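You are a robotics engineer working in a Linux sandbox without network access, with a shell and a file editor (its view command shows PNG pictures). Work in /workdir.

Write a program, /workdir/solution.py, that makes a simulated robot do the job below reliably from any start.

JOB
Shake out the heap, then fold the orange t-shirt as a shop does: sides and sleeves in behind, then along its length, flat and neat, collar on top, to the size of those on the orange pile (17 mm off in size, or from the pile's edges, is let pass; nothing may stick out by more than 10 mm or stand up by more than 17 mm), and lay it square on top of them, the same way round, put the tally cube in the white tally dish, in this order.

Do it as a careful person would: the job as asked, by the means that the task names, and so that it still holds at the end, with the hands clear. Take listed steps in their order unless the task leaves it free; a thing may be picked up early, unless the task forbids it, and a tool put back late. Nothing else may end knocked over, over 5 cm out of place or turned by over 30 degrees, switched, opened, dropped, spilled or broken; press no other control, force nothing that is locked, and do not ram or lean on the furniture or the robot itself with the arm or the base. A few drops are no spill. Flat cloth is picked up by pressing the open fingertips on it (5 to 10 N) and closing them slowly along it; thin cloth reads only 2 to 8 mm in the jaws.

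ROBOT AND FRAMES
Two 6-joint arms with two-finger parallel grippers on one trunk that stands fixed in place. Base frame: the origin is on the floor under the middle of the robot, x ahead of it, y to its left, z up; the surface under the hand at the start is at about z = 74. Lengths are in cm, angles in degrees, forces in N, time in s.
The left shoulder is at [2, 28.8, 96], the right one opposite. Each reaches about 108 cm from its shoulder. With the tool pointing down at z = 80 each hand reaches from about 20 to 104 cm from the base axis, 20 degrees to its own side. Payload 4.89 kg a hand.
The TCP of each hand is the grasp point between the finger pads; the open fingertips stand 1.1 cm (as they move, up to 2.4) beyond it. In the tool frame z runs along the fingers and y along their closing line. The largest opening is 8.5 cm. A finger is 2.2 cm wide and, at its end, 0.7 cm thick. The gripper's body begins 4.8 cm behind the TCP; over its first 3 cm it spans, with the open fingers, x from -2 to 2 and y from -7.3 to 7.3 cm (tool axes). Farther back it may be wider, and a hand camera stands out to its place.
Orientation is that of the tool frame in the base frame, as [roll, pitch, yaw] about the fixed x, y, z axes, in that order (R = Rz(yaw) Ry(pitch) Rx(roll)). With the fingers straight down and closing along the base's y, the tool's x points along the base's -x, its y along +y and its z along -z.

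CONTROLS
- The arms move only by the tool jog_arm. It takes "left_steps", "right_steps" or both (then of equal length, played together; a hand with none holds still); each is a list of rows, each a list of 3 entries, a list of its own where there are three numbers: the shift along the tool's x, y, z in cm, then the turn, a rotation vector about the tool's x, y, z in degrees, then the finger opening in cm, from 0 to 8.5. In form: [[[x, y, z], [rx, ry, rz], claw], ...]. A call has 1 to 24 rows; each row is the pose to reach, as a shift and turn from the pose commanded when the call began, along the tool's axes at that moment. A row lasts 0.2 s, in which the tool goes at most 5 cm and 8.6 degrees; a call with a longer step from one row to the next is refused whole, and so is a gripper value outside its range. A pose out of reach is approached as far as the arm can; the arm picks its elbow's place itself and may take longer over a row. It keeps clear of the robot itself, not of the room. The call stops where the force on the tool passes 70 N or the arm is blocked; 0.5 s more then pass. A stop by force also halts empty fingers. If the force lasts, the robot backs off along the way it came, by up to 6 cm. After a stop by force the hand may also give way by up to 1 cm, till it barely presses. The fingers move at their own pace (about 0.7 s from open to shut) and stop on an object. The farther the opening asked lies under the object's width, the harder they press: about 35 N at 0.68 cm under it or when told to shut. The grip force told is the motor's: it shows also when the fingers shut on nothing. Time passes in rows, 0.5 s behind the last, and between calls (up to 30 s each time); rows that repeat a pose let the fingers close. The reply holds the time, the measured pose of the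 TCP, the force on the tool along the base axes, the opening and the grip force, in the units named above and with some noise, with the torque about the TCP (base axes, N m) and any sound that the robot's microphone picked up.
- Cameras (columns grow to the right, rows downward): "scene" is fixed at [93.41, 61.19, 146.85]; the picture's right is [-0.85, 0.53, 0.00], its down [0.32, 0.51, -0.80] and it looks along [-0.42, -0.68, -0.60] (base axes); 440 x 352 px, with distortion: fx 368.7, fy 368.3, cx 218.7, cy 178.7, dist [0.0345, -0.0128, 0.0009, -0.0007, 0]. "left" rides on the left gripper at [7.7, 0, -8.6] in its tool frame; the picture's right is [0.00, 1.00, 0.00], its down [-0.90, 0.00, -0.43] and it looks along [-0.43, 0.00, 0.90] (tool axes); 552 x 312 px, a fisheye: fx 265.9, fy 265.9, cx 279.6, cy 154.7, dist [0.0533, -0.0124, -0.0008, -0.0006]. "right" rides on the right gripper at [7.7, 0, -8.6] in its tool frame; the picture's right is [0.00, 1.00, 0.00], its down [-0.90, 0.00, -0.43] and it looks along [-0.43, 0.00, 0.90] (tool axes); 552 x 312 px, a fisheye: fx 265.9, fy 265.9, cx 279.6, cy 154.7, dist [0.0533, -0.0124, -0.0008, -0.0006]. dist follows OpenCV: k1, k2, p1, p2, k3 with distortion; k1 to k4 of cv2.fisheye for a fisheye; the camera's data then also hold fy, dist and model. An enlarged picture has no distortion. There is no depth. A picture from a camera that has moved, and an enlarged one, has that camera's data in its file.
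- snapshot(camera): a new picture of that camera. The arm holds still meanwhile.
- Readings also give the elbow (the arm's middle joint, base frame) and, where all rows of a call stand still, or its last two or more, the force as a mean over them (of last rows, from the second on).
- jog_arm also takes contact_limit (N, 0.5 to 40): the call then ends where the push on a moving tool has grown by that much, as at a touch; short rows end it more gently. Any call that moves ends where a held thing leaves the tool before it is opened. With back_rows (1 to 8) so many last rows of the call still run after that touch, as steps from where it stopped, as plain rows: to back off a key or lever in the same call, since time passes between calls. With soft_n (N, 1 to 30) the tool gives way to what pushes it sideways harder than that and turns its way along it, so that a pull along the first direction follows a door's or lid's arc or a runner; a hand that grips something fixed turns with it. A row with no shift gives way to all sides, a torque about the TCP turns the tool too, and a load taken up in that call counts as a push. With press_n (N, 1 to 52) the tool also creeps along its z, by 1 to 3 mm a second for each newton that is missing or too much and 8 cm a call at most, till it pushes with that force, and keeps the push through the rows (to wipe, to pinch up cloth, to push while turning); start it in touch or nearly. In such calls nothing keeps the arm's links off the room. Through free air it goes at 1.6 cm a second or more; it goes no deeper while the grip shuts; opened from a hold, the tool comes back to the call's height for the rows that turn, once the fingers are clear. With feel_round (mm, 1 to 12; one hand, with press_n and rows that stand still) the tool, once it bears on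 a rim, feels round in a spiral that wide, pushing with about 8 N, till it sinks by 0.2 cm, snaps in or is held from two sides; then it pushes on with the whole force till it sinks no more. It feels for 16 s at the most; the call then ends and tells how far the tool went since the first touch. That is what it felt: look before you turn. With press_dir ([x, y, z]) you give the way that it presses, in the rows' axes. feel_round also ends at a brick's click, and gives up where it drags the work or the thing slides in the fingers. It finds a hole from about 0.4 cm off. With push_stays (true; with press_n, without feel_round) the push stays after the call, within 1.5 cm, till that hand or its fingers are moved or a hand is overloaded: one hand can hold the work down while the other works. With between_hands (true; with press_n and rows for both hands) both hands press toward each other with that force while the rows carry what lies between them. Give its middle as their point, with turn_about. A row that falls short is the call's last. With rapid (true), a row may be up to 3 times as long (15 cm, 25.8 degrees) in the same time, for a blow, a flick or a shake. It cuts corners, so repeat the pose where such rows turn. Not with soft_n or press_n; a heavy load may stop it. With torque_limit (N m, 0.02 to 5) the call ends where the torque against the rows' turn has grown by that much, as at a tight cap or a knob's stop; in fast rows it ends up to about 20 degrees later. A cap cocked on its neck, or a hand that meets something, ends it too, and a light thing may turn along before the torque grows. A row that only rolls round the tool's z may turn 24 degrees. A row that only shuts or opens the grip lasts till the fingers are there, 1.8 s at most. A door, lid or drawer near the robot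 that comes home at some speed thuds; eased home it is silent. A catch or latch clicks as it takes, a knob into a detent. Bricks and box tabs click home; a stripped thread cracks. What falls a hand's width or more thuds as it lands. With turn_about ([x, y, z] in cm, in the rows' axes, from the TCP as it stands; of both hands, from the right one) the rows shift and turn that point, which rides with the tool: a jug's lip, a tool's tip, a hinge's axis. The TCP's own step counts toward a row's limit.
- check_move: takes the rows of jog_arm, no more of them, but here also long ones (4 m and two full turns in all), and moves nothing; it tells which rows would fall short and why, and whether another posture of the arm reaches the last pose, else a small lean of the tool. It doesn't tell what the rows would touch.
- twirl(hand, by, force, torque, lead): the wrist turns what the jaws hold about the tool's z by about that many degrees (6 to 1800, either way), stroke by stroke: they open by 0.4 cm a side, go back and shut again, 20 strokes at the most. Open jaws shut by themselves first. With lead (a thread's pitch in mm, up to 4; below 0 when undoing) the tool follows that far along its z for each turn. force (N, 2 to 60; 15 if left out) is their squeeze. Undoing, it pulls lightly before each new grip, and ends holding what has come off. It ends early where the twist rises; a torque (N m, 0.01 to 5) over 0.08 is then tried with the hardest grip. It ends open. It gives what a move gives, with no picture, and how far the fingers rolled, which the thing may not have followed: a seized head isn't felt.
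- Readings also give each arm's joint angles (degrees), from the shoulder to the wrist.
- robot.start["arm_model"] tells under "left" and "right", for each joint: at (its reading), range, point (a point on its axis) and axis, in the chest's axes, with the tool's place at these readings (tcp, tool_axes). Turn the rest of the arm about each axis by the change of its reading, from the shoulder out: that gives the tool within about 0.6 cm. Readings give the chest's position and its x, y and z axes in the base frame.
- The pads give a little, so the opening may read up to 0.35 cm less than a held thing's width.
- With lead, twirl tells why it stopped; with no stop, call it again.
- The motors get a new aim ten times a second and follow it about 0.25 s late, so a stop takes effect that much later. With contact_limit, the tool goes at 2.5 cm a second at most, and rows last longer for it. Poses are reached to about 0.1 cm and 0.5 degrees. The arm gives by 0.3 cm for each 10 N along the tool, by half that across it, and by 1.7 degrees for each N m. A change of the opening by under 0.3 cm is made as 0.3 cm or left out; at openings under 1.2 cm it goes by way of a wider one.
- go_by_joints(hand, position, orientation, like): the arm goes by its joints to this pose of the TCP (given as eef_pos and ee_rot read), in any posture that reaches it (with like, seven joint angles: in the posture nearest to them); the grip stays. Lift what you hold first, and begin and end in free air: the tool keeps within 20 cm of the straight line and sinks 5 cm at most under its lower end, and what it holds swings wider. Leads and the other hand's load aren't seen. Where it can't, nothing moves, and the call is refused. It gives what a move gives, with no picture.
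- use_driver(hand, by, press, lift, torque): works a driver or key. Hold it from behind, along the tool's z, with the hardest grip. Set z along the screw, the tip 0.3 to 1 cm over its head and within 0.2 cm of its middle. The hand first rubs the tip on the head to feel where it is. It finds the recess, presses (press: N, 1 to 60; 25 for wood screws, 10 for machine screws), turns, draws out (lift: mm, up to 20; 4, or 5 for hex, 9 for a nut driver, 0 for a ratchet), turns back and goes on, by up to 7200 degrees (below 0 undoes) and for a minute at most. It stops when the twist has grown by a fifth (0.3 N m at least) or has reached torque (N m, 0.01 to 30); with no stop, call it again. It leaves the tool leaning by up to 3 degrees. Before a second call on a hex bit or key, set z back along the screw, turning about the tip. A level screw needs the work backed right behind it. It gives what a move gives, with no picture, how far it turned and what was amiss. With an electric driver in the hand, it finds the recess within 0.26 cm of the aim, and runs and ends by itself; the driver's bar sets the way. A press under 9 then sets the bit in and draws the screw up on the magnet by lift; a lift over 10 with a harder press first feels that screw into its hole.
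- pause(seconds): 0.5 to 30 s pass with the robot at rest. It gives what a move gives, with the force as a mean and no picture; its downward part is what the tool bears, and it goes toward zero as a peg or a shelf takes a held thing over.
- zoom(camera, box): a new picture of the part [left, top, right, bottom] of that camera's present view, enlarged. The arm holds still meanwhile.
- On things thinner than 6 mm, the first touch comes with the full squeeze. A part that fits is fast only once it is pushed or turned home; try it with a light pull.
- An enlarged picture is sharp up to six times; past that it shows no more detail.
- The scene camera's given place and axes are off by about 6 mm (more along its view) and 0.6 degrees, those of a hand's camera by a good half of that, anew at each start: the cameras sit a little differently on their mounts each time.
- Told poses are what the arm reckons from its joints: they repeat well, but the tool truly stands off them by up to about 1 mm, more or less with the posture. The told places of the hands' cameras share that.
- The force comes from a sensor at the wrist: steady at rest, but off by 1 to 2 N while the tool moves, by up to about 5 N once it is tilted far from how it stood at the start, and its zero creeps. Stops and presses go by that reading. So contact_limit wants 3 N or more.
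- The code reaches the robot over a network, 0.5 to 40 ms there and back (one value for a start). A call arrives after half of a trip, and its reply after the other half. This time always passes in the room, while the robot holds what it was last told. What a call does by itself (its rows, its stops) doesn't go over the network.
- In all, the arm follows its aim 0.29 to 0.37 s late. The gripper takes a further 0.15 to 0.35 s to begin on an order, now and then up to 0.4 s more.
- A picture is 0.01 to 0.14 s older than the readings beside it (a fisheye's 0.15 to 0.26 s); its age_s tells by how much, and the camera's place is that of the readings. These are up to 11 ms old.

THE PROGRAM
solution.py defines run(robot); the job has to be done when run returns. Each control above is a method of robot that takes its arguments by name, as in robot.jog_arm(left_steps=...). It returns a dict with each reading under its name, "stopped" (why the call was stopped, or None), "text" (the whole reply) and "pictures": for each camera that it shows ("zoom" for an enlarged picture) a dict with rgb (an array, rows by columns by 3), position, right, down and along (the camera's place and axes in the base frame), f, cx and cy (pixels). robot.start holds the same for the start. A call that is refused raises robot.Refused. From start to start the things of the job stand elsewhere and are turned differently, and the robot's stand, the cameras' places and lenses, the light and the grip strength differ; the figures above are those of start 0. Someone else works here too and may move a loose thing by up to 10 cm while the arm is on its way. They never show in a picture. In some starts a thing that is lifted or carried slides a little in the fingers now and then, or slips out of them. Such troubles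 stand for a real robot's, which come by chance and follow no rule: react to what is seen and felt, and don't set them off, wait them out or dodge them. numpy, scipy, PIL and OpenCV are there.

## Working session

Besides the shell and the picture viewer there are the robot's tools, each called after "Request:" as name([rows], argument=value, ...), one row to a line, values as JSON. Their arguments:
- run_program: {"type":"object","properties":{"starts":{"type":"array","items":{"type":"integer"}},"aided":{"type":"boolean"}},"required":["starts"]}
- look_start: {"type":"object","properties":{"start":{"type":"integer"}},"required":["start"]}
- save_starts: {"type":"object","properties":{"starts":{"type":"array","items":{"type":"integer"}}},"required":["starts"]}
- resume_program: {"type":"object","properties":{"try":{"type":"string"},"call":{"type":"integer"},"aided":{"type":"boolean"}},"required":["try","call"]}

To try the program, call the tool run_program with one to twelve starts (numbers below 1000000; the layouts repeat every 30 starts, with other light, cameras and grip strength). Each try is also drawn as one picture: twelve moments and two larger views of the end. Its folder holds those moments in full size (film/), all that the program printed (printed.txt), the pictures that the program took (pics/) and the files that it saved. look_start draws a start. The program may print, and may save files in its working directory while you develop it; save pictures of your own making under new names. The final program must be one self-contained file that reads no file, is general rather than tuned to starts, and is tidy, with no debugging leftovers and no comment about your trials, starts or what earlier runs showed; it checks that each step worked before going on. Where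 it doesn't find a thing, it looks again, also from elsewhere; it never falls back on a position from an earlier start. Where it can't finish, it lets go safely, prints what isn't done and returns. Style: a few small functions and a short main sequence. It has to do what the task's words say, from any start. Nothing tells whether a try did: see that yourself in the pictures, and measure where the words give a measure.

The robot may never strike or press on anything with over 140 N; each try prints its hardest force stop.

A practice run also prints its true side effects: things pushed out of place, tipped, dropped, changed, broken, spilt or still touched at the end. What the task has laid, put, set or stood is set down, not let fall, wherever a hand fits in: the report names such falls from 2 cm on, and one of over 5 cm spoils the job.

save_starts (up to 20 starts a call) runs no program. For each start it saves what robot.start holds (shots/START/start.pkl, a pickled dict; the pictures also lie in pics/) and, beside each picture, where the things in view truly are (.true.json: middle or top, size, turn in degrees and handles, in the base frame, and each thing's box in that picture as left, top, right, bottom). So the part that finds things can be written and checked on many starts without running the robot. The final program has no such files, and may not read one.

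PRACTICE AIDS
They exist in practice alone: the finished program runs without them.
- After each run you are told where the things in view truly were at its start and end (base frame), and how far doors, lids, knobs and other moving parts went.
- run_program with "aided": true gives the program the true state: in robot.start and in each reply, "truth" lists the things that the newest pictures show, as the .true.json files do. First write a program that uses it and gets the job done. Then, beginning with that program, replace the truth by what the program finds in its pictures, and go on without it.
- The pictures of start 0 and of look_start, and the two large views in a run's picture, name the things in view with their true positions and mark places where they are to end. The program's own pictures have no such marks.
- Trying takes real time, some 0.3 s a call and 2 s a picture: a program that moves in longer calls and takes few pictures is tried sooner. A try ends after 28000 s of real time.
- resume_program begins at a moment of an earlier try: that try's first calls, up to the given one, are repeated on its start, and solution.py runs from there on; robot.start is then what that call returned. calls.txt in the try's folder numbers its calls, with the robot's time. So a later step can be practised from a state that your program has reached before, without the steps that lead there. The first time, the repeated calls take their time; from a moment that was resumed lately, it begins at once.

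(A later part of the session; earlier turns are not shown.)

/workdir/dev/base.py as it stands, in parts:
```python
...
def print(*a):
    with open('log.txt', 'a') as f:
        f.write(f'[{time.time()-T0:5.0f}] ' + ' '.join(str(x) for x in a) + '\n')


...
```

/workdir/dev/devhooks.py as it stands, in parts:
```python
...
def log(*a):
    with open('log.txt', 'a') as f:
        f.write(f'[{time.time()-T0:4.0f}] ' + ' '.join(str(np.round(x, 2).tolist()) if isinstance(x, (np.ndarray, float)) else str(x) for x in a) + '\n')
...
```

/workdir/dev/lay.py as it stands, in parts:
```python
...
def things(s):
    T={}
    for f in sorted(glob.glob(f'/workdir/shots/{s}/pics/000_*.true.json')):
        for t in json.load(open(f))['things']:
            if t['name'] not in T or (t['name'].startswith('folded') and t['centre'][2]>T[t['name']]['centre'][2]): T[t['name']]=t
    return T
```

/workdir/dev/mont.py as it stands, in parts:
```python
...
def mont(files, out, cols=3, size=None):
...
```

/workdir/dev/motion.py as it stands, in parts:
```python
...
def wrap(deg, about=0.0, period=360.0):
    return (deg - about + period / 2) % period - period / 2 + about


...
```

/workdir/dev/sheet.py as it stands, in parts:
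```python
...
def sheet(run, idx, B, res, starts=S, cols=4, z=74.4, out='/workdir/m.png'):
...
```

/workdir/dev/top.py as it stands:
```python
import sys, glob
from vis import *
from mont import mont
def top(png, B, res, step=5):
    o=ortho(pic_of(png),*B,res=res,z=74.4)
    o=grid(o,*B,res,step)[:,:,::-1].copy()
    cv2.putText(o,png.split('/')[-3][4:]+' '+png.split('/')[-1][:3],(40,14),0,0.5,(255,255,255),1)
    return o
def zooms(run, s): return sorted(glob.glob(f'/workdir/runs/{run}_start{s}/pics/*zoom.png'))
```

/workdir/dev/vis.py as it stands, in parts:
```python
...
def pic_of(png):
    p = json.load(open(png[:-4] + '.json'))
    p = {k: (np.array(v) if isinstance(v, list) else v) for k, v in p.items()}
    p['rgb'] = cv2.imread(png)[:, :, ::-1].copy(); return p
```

```bash
cd /workdir/dev; cat tv.py lay.py mock.py t.py sheet.py vis.py mont.py var.py stereo.py; python3 - <<'E'
import sys
sys.path.insert(0,'.')
from lay import things
T=things(12)
print(T if isinstance(T,dict) else T)
E
```

```text
from top import zooms, pic_of, mont
from lay import things
exec(open('motion.py').read()+open('sight.py').read()+open('hem.py').read())
np.set_printoptions(precision=1,suppress=True)
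import json,glob,numpy as np
def things(s):
    T={}
    for f in sorted(glob.glob(f'/workdir/shots/{s}/pics/000_*.true.json')):
        for t in json.load(open(f))['things']:
            if t['name'] not in T or (t['name'].startswith('folded') and t['centre'][2]>T[t['name']]['centre'][2]): T[t['name']]=t
    return T
import sys, pickle, runpy, numpy as np, json
from scipy.spatial.transform import Rotation as Rot
from vis import pic_of
class Refused(Exception): pass
class Mock:
    Refused = Refused
    def __init__(s, start, pics):
        s.start = pickle.load(open(f'/workdir/shots/{start}/start.pkl', 'rb'))
        s.start['truth'] = json.load(open(f'/workdir/shots/{start}/pics/000_scene.true.json'))['things']
        s.state = dict(s.start); s.pics = list(pics); s.t = 0
    def jog_arm(s, **k):
        n = 0
        for h in ('left', 'right'):
            rows = k.get(h + '_steps')
            if not rows: continue
            assert len(rows) <= 24; n = len(rows)
            p = np.array(s.state[h + '_eef_pos']); R = Rot.from_euler('xyz', s.state[h + '_ee_rot'], degrees=True)
            a, A = np.zeros(3), Rot.identity(); f = 3 if k.get('rapid') else 1
            for sh, rv, w in rows:
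                B = Rot.from_rotvec(rv, degrees=True)
                assert np.linalg.norm(np.array(sh) - a) <= 5 * f, (sh, a)
                d = (A.inv() * B).as_rotvec(degrees=True)
                assert np.linalg.norm(d) <= 8.6 * f, d
                assert 0 <= w <= 8.55
                a, A = np.array(sh), B
            s.state[h + '_eef_pos'] = (p + R.apply(a)).tolist(); s.state[h + '_ee_rot'] = (R * A).as_euler('xyz', degrees=True).tolist(); s.state[h + '_width'] = max(w, 0.3)
        s.t += 0.2 * n + 0.5; s.state['t'] = round(s.t, 1); s.state['text'] = ''
        return dict(s.state)
    def snapshot(s, camera): return dict(s.start)
    def zoom(s, camera, box):
        return dict(pictures=dict(zoom=pic_of(s.pics.pop(0) if len(s.pics) > 1 else s.pics[0])))
import sys, runpy, glob, time
from mock import *
g=runpy.run_path('/workdir/solution.py')
import os
if os.path.exists('log.txt'): os.remove('log.txt')
z=lambda r,s,k=-1: sorted(glob.glob(f'/workdir/runs/{r}_start{s}/pics/*zoom.png'))[k]
for s in sys.argv[1:]:
    m=Mock(int(s),[z('009',42,4)])
    t=time.time(); g['run'](m); print(s,m.t,time.time()-t)
import sys
from top import *
S=[12,42,72,102,132,162,192,222,252,282,312,342]
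def sheet(run, idx, B, res, starts=S, cols=4, z=74.4, out='/workdir/m.png'):
    ims=[]
    for s in starts:
        for k in (idx if isinstance(idx,(list,tuple)) else [idx]):
            zs=zooms(run,s)
            try:
                o=ortho(pic_of(zs[k]),*B,res=res,z=z); o=grid(o,*B,res,5)[:,:,::-1].copy()
                cv2.putText(o,f'{s} v{S.index(s) if s in S else ""} {k}',(30,14),0,0.5,(255,255,255),1); ims.append(o)
            except IndexError: ims.append(np.zeros((10,10,3),np.uint8))
    mont(ims,out,cols)
import numpy as np, cv2, pickle, json
def project(pic, pts):
    d = np.asarray(pts, float) - pic['position']
    x, y, z = d @ pic['right'], d @ pic['down'], d @ pic['along']
    model = pic.get('model')
    if model == 'fisheye':
        r = np.hypot(x, y) + 1e-9
        t = np.arctan2(r, z); k = pic['dist']
        s = t * (1 + k[0]*t**2 + k[1]*t**4 + k[2]*t**6 + k[3]*t**8) / r
        u, v = x * s, y * s
        bad = t > 1.3
    else:
        bad = z < 1e-3
        z = np.maximum(z, 1e-3)
        u, v = x / z, y / z
        if model == 'radial':
            k1, k2, p1, p2, k3 = pic['dist']; r2 = u*u + v*v
            bad |= r2 > 1.2
            g = 1 + k1*r2 + k2*r2**2 + k3*r2**3
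            u, v = u*g + 2*p1*u*v + p2*(r2 + 2*u*u), v*g + p1*(r2 + 2*v*v) + 2*p2*u*v
    out = np.stack([pic['f'] * u + pic['cx'], pic.get('fy', pic['f']) * v + pic['cy']], -1)
    out[bad] = -99
    return out
def ortho(pic, x0, x1, y0, y1, res=0.25, z=74.0):
    """rows: x from x1 (top) to x0; cols: y from y1 (left) to y0"""
    X, Y = np.meshgrid(np.arange(x1, x0, -res), np.arange(y1, y0, -res), indexing='ij')
    uv = project(pic, np.stack([X, Y, np.full_like(X, z)], -1)).astype(np.float32)
    return cv2.remap(pic['rgb'], uv[..., 0], uv[..., 1], cv2.INTER_LINEAR)
def grid(im, x0, x1, y0, y1, res, step=10):
    im = np.ascontiguousarray(im)
    for x in range(int(np.ceil(x0/step)*step), int(x1)+1, step):
        r = int(round((x1-x)/res)); 
        cv2.line(im, (0, r), (6, r), (255,255,255)); cv2.putText(im, str(x), (7, r+4), 0, 0.35, (255,255,255))
        for y in range(int(np.ceil(y0/step)*step), int(y1)+1, step):
            c = int(round((y1-y)/res)); cv2.circle(im, (c, r), 1, (0,255,255), -1)
    for y in range(int(np.ceil(y0/step)*step), int(y1)+1, step):
        c = int(round((y1-y)/res)); cv2.putText(im, str(y), (c-8, im.shape[0]-3), 0, 0.35, (255,255,255))
    return im
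def load(f):
    r = pickle.load(open(f, 'rb')); return r
def pic_of(png):
    p = json.load(open(png[:-4] + '.json'))
    p = {k: (np.array(v) if isinstance(v, list) else v) for k, v in p.items()}
    p['rgb'] = cv2.imread(png)[:, :, ::-1].copy(); return p
import sys, cv2, numpy as np
def mont(files, out, cols=3, size=None):
    ims=[cv2.imread(f) if isinstance(f,str) else f for f in files]
    if size: ims=[cv2.resize(i,None,fx=size/max(i.shape[:2]),fy=size/max(i.shape[:2]),interpolation=cv2.INTER_AREA if size<max(i.shape[:2]) else cv2.INTER_CUBIC) for i in ims]
    for i,f in zip(ims,files):
        if isinstance(f,str): cv2.putText(i,f.split('/')[-1][:-4],(3,14),0,0.5,(255,255,255),1)
    H=max(i.shape[0] for i in ims); W=max(i.shape[1] for i in ims)
    ims=[np.pad(i,((0,H-i.shape[0]),(0,W-i.shape[1]),(0,0))) for i in ims]
    cols=min(cols,len(ims))
    while len(ims)%cols: ims.append(np.zeros_like(ims[0]))
    cv2.imwrite(out,np.vstack([np.hstack(ims[r:r+cols]) for r in range(0,len(ims),cols)]))
if __name__=='__main__':
    mont(sys.argv[3:], '/workdir/m.png', int(sys.argv[1]), int(sys.argv[2]) or None)
VAR={(80.9, -16.3, 232.8): 0, (93.3, 46.0, 177.3): 1, (93.8, -24.4, 193.7): 2, (86.8, 6.9, 194.8): 3, (79.8, 20.0, 193.0): 4, (24.8, -4.8, 191.4): 5, (66.4, -20.3, 198.5): 6, (71.5, -7.7, 198.6): 7, (33.4, -5.0, 194.4): 8, (83.9, 103.5, 172.6): 9, (95.0, 9.4, 228.9): 10, (74.8, -1.8, 198.0): 11}
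def variant(robot):
    pics = robot.start.get('pictures') or {}
    p = (pics if 'scene' in pics else robot.snapshot(camera='scene')['pictures'])['scene']['position']
    return min((np.linalg.norm(p-np.array(k)),v) for k,v in VAR.items())[1]
def V(*a): return np.array(a, float)
from top import *
from scipy import ndimage as ni
def height(f1,f2,c,z0,z1,half=14,res=0.08):
    B=(c[0]-half,c[0]+half,c[1]-half,c[1]+half); P=[pic_of(f) for f in (f1,f2)]
    zs=np.arange(z0,z1,0.08); S=[]
    for z in zs:
        g=[]
        for p in P:
            o=ortho(p,*B,res=res,z=z).astype(np.float32); a=np.log(o.sum(2)+10); a=cv2.GaussianBlur(a,(0,0),0.8)-cv2.GaussianBlur(a,(0,0),3)
            g.append(a/np.sqrt(cv2.GaussianBlur(a*a,(0,0),4)+1e-6))
        S.append(cv2.GaussianBlur(g[0]*g[1],(0,0),5))
    S=np.array(S); H=zs[S.argmax(0)]; conf=S.max(0)
    return ni.median_filter(H,7),conf,ortho(P[0],*B,res=res,z=(z0+z1)/2)
def show(H,conf,z0,z1):
    im=cv2.applyColorMap(np.uint8(np.clip((H-z0)/(z1-z0),0,1)*255),cv2.COLORMAP_JET); im[conf<0.3]=0
    for i in range(20,H.shape[0],35):
        for j in range(10,H.shape[1],38):
            if conf[i,j]>0.3: cv2.putText(im,f'{H[i,j]-z0:.1f}',(j-10,i+4),0,0.38,(0,0,0),1)
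    return im
{'orange t-shirt': {'name': 'orange t-shirt', 'centre': [61.1, 6.7, 77.2], 'corners': [[52.5, 13.3, 74.2], [65.6, -4.7, 74.3], [69.6, -0.7, 74.3], [59.3, 19.3, 74.8]], 'top_z': 85.1, 'own_corners': [[68.9, 5.2, 74.1], [61.6, 6.1, 74.1], [58.7, 17.4, 74.1], [64.6, -2.1, 74.1]], 'lies_open': 0.21, 'neck': [53.5, 10.9, 74.5], 'box': [157, 46, 287, 155]}, 'tally cube': {'name': 'tally cube', 'centre': [60.4, 38.4, 75.2], 'size': [2.5, 2.5, 2.5], 'yaw': 113.0, 'tilt': 0, 'foot_top_z': [74.0, 76.5], 'box': [385, 91, 406, 112]}, 'white tally dish': {'name': 'white tally dish', 'top': [88.5, -58.4, 74.3], 'size': [5.6, 5.6], 'yaw': 16.0}, 'folded orange t-shirt': {'name': 'folded orange t-shirt', 'centre': [62.8, -41.7, 77.1], 'size': [18.9, 22.9, 2.1], 'yaw': -98.0, 'tilt': 0, 'foot_top_z': [76.1, 78.2], 'box': [-13, 62, 57, 171]}}
```

```bash
cd /workdir; ls runs | tail -30; ls runs/012_start26 runs/012_start26/pics; cat runs/012_start26/log.txt | cut -c1-1500
```

```text
008_start312
008_start342
008_start42
008_start72
009_start102
009_start12
009_start132
009_start162
009_start192
009_start222
009_start252
009_start282
009_start312
009_start342
009_start42
009_start72
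010_start12
011_start42
012_start1
012_start13
012_start17
012_start18
012_start20
012_start22
012_start24
012_start26
012_start29
012_start4
012_start6
012_start8
runs/012_start26:
calls.txt
film
film.png
log.txt
pics
printed.txt
solution.py

runs/012_start26/pics:
000_left.json
000_left.png
000_right.json
000_right.png
000_scene.json
000_scene.png
002_zoom.json
002_zoom.png
003_left.json
003_left.png
004_zoom.json
004_zoom.png
005_right.json
005_right.png
008_zoom.json
008_zoom.png
010_zoom.json
010_zoom.png
013_zoom.json
013_zoom.png
015_zoom.json
015_zoom.png
[   6] survey t 4.0 l [67.8, 43.8, 45.0, 0.1, 0.1, 0.0] F[0.2, 0.2, 0.3] w8.51 g0.1 r [67.6, -44.2, 45.1, 0.0, 0.1, 0.0] F[0.0, 0.6, -0.3] w8.51 g0.1 
[  38] {'orange t-shirt': {'name': 'orange t-shirt', 'centre': [40.2, -28.3, 77.2], 'corners': [[29.4, -28.1, 74.2], [50.6, -34.6, 74.4], [51.5, -29.0, 74.3], [31.2, -19.3, 74.8]], 'top_z': 85.1, 'own_corners': [[47.3, -24.7, 74.1], [41.0, -28.3, 74.1], [31.8, -21.1, 74.1], [48.3, -33.2, 74.1]], 'lies_open': 0.2, 'neck': [31.6, -29.5, 74.5]}, 'tally cube': {'name': 'tally cube', 'centre': [33.9, 0.2, 75.2], 'size': [2.5, 2.5, 2.5], 'yaw': 61.0, 'tilt': 0, 'foot_top_z': [74.0, 76.5]}, 'white tally dish': {'name': 'white tally dish', 'top': [63.7, -93.3, 74.3], 'size': [5.6, 5.6], 'yaw': -14.0}, 'folded orange t-shirt': {'name': 'folded orange t-shirt', 'centre': [34.5, -77.4, 77.1], 'size': [18.9, 22.9, 2.1], 'yaw': -86.0, 'tilt': 0, 'foot_top_z': [76.1, 78.2]}}
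```

```bash
cd /workdir/dev; python3 - <<'E'
exec(open('tv.py').read())
for s in range(30):
    T=things(s)
    def c(n): 
        t=T.get(n)
        return None if t is None else np.array((t.get('centre') or t['top'])[:2])
    p=T.get('folded orange t-shirt')
    h=T.get('orange t-shirt')
    print(s,'heap',c('orange t-shirt'),'cuffs',h and np.array(h['own_corners'])[2:,:2].round(0).tolist(),'pile',c('folded orange t-shirt'),p and wrap(p['yaw']+90,0,180),'cube',c('tally cube'),'dish',c('white tally dish'))
zs=zooms('012',26); print(zs)
mont(zs[:2],'/workdir/m.png',2,700)
E
```

```text
0 heap [58.  -6.3] cuffs [[53.0, 3.0], [64.0, -14.0]] pile [ 64.3 -48.4] -20.0 cube [59.5 24.7] dish [ 77.8 -71.4]
1 heap [85.4  5. ] cuffs [[84.0, 16.0], [88.0, -4.0]] pile [ 71.3 -33.9] -17.0 cube [70.9 38.3] dish [ 96.4 -49.2]
2 heap [71.8  3.8] cuffs [[69.0, 14.0], [76.0, -5.0]] pile [ 73.2 -40.1] -11.0 cube [69.7 40.2] dish [ 97.2 -49. ]
3 heap [63.4  9.8] cuffs [[58.0, 20.0], [69.0, 2.0]] pile [ 61.4 -40.3] 5.0 cube [62.5 39.8] dish [ 87.1 -53.8]
4 heap [ 63.  -21.9] cuffs [[62.0, -11.0], [66.0, -31.0]] pile [ 61.9 -59.9] -5.0 cube [55.5 13.4] dish [ 78.3 -78.9]
5 heap [47.2  6.9] cuffs [[40.0, 16.0], [54.0, 0.0]] pile [ 45.5 -32. ] 11.0 cube [44.9 40.8] dish [ 71.8 -47.6]
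6 heap [44.2  8.8] cuffs [[40.0, 19.0], [49.0, 1.0]] pile [ 41.3 -29.3] 20.0 cube [34.6 43.8] dish [ 59.1 -50. ]
7 heap [54.4 17.3] cuffs [[54.0, 28.0], [57.0, 8.0]] pile [ 46.6 -26. ] -8.0 cube [40.  50.3] dish [ 66.4 -46.1]
8 heap [67.3 43.8] cuffs [[61.0, 53.0], [74.0, 37.0]] pile [56.6  1. ] -7.0 cube [53.9 70.8] dish [ 80.  -14.7]
9 heap [60.3 12.9] cuffs [[57.0, 24.0], [64.0, 4.0]] pile [ 57.3 -25. ] -15.0 cube [52.4 50.4] dish [ 76.1 -46.5]
10 heap [70.5 -6.1] cuffs [[62.0, 1.0], [79.0, -11.0]] pile [ 64. -48.] -5.0 cube [60.5 30.6] dish [ 88. -59.]
11 heap [65.7 -1.8] cuffs [[61.0, 8.0], [71.0, -10.0]] pile [ 56.2 -41.7] 16.0 cube [59.8 30.4] dish [ 78.1 -62.3]
12 heap [61.1  6.7] cuffs [[59.0, 17.0], [65.0, -2.0]] pile [ 62.8 -41.7] -8.0 cube [60.4 38.4] dish [ 88.5 -58.4]
13 heap [70.1 59.1] cuffs [[68.0, 70.0], [74.0, 50.0]] pile [71.6 12.3] 0.0 cube [64.1 88.3] dish [84.1 -9. ]
14 heap [69.5 13.1] cuffs [[65.0, 23.0], [75.0, 5.0]] pile [ 60.2 -38.9] -5.0 cube [63.7 39.5] dish [ 83.9 -59.3]
15 heap [68.3  1.6] cuffs [[67.0, 13.0], [71.0, -7.0]] pile [ 68.  -46.9] 9.0 cube [59. 30.] dish [ 87.8 -67.9]
16 heap [66.3 13. ] cuffs [[61.0, 22.0], [72.0, 6.0]] pile [ 72.1 -30.6] 6.0 cube [70.3 40. ] dish [ 90.1 -51.1]
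17 heap [54.7 37.4] cuffs [[46.0, 44.0], [63.0, 33.0]] pile [ 58. -11.] -20.0 cube [44.6 62. ] dish [ 72.2 -32.9]
18 heap [48.6 14.8] cuffs [[44.0, 25.0], [54.0, 7.0]] pile [ 37.1 -36.2] 9.0 cube [37.3 39.6] dish [ 63.3 -47. ]
19 heap [ 64.1 -17.5] cuffs [[62.0, -7.0], [68.0, -26.0]] pile [ 55.6 -57.1] 7.0 cube [51.  18.7] dish [ 72.5 -79.5]
20 heap [83.4  9.4] cuffs [[80.0, 20.0], [88.0, 1.0]] pile [ 71.1 -42. ] -16.0 cube [69.7 37.2] dish [ 95.2 -49.9]
21 heap [68.2 13.5] cuffs [[64.0, 24.0], [73.0, 5.0]] pile [ 67.7 -34.8] 6.0 cube [68.8 41.1] dish [ 91.3 -49.5]
22 heap [63.5 -3.5] cuffs [[63.0, 8.0], [66.0, -13.0]] pile [ 58.9 -58.8] 24.0 cube [57.6 20.7] dish [ 83.1 -69.8]
23 heap [72.6 12.3] cuffs [[65.0, 21.0], [80.0, 6.0]] pile [ 60.7 -35.2] -6.0 cube [59.  38.4] dish [ 85.9 -48.4]
24 heap [ 67.7 -17.1] cuffs [[66.0, -6.0], [71.0, -26.0]] pile [ 66.9 -54.3] -12.0 cube [60.6 20. ] dish [ 81.2 -77.7]
25 heap [67.5 32.9] cuffs [[63.0, 43.0], [73.0, 25.0]] pile [ 52.8 -13.5] 2.0 cube [56.8 59.9] dish [ 81.2 -23.3]
26 heap [ 40.2 -28.3] cuffs [[32.0, -21.0], [48.0, -33.0]] pile [ 34.5 -77.4] 4.0 cube [33.9  0.2] dish [ 63.7 -93.3]
27 heap [69.2  5.6] cuffs [[62.0, 14.0], [76.0, -1.0]] pile [ 75.3 -39.7] 7.0 cube [65.9 35.4] dish [ 86.8 -62.2]
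28 heap [51.9 22.2] cuffs [[46.0, 32.0], [58.0, 15.0]] pile [ 44.8 -26. ] 0.0 cube [42.1 50.3] dish [ 66.4 -47.6]
29 heap [58.8 20.2] cuffs [[58.0, 31.0], [61.0, 11.0]] pile [ 51.1 -19.3] 21.0 cube [48.8 52.4] dish [ 66.9 -44.2]
['/workdir/runs/012_start26/pics/002_zoom.png', '/workdir/runs/012_start26/pics/004_zoom.png', '/workdir/runs/012_start26/pics/008_zoom.png', '/workdir/runs/012_start26/pics/010_zoom.png', '/workdir/runs/012_start26/pics/013_zoom.png', '/workdir/runs/012_start26/pics/015_zoom.png']
```

View /workdir/m.png

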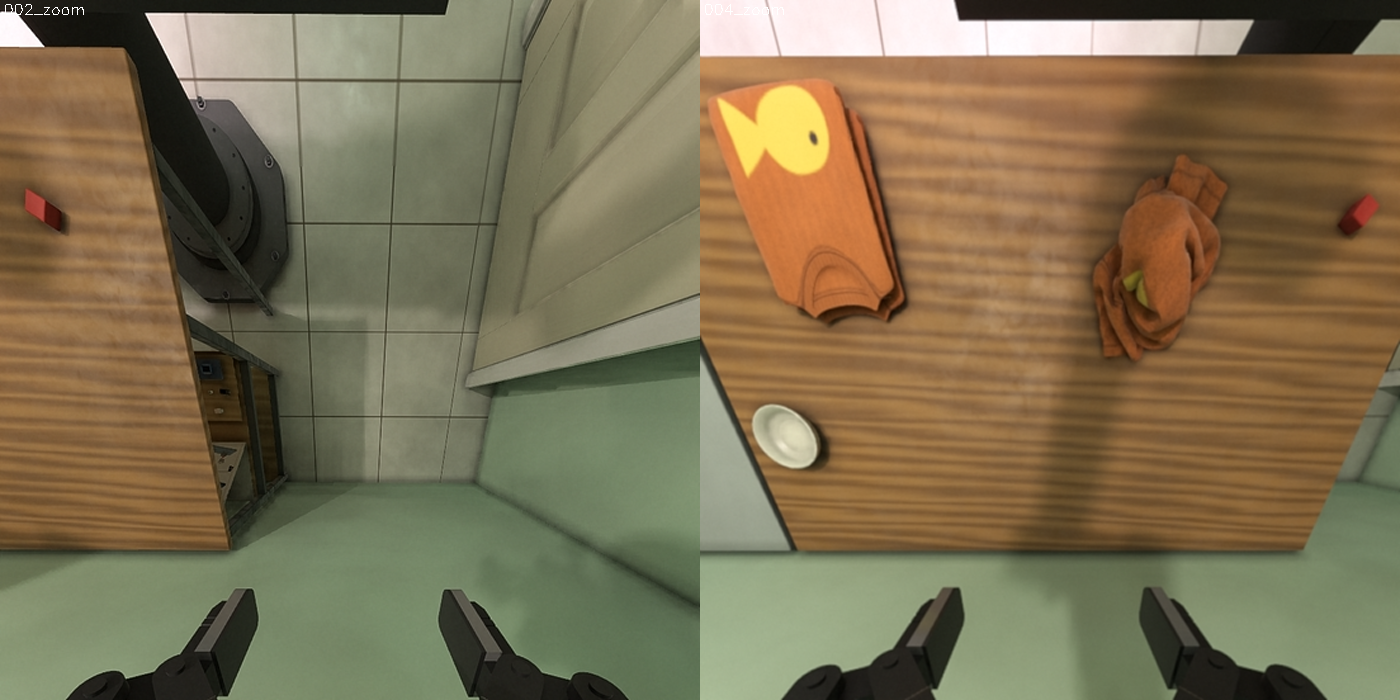

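```bash
cd /workdir/dev; python3 - <<'E'
exec(open('tv.py').read())
from sheet import sheet
for s in (1,4,6,8,13,17,18,20,22,24,26,29):
    zs=zooms('012',s); out=[]
    T=things(s); c=np.array(T['orange t-shirt']['centre'][:2]); q=np.array(T['tally cube']['centre'][:2])
    for z in zs[:2]:
        p=pic_of(z); r,g,b=np.log(np.moveaxis(cv2.GaussianBlur(p['rgb'].astype(np.float32),(0,0),2)+4,-1,0))
        m=(r-b>0.55)&(r-g>0.12)&(r-g<0.6)
        out.append((round(m.mean(),2),np.percentile((r-g)[m],[10,50,90]).round(2).tolist(),np.percentile((g-b)[m],[10,50,90]).round(2).tolist()))
    print(s,*out)
sheet('009',1,(40,100,-26,34),0.17,cols=4)
E
```

```text
1 (np.float64(0.12), [0.21, 0.22, 0.44], [0.33, 0.37, 0.43]) (np.float64(0.25), [0.26, 0.29, 0.44], [0.38, 0.46, 0.54])
4 (np.float64(0.11), [0.2, 0.22, 0.35], [0.34, 0.4, 0.46]) (np.float64(0.33), [0.19, 0.22, 0.41], [0.34, 0.4, 0.46])
6 (np.float64(0.39), [0.25, 0.27, 0.34], [0.33, 0.4, 0.5]) (np.float64(0.44), [0.22, 0.26, 0.47], [0.35, 0.41, 0.54])
8 (np.float64(0.38), [0.24, 0.27, 0.44], [0.36, 0.49, 0.56]) (np.float64(0.2), [0.25, 0.28, 0.46], [0.35, 0.46, 0.55])
13 (np.float64(0.35), [0.23, 0.25, 0.34], [0.34, 0.43, 0.48]) (np.float64(0.08), [0.19, 0.21, 0.4], [0.34, 0.38, 0.45])
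17 (np.float64(0.44), [0.22, 0.24, 0.37], [0.36, 0.46, 0.53]) (np.float64(0.29), [0.27, 0.3, 0.35], [0.38, 0.49, 0.59])
18 (np.float64(0.42), [0.28, 0.3, 0.33], [0.38, 0.49, 0.58]) (np.float64(0.48), [0.27, 0.31, 0.47], [0.45, 0.54, 0.7])
20 (np.float64(0.18), [0.21, 0.23, 0.26], [0.36, 0.42, 0.48]) (np.float64(0.25), [0.25, 0.28, 0.43], [0.41, 0.49, 0.58])
22 (np.float64(0.17), [0.19, 0.21, 0.42], [0.37, 0.45, 0.52]) (np.float64(0.38), [0.26, 0.29, 0.43], [0.39, 0.49, 0.57])
24 (np.float64(0.11), [0.17, 0.19, 0.45], [0.38, 0.43, 0.52]) (np.float64(0.35), [0.26, 0.28, 0.38], [0.36, 0.46, 0.52])
26 (np.float64(0.19), [0.25, 0.28, 0.3], [0.36, 0.43, 0.51]) (np.float64(0.64), [0.27, 0.3, 0.51], [0.37, 0.5, 0.58])
29 (np.float64(0.38), [0.22, 0.24, 0.27], [0.37, 0.47, 0.54]) (np.float64(0.31), [0.2, 0.23, 0.44], [0.38, 0.48, 0.6])
```

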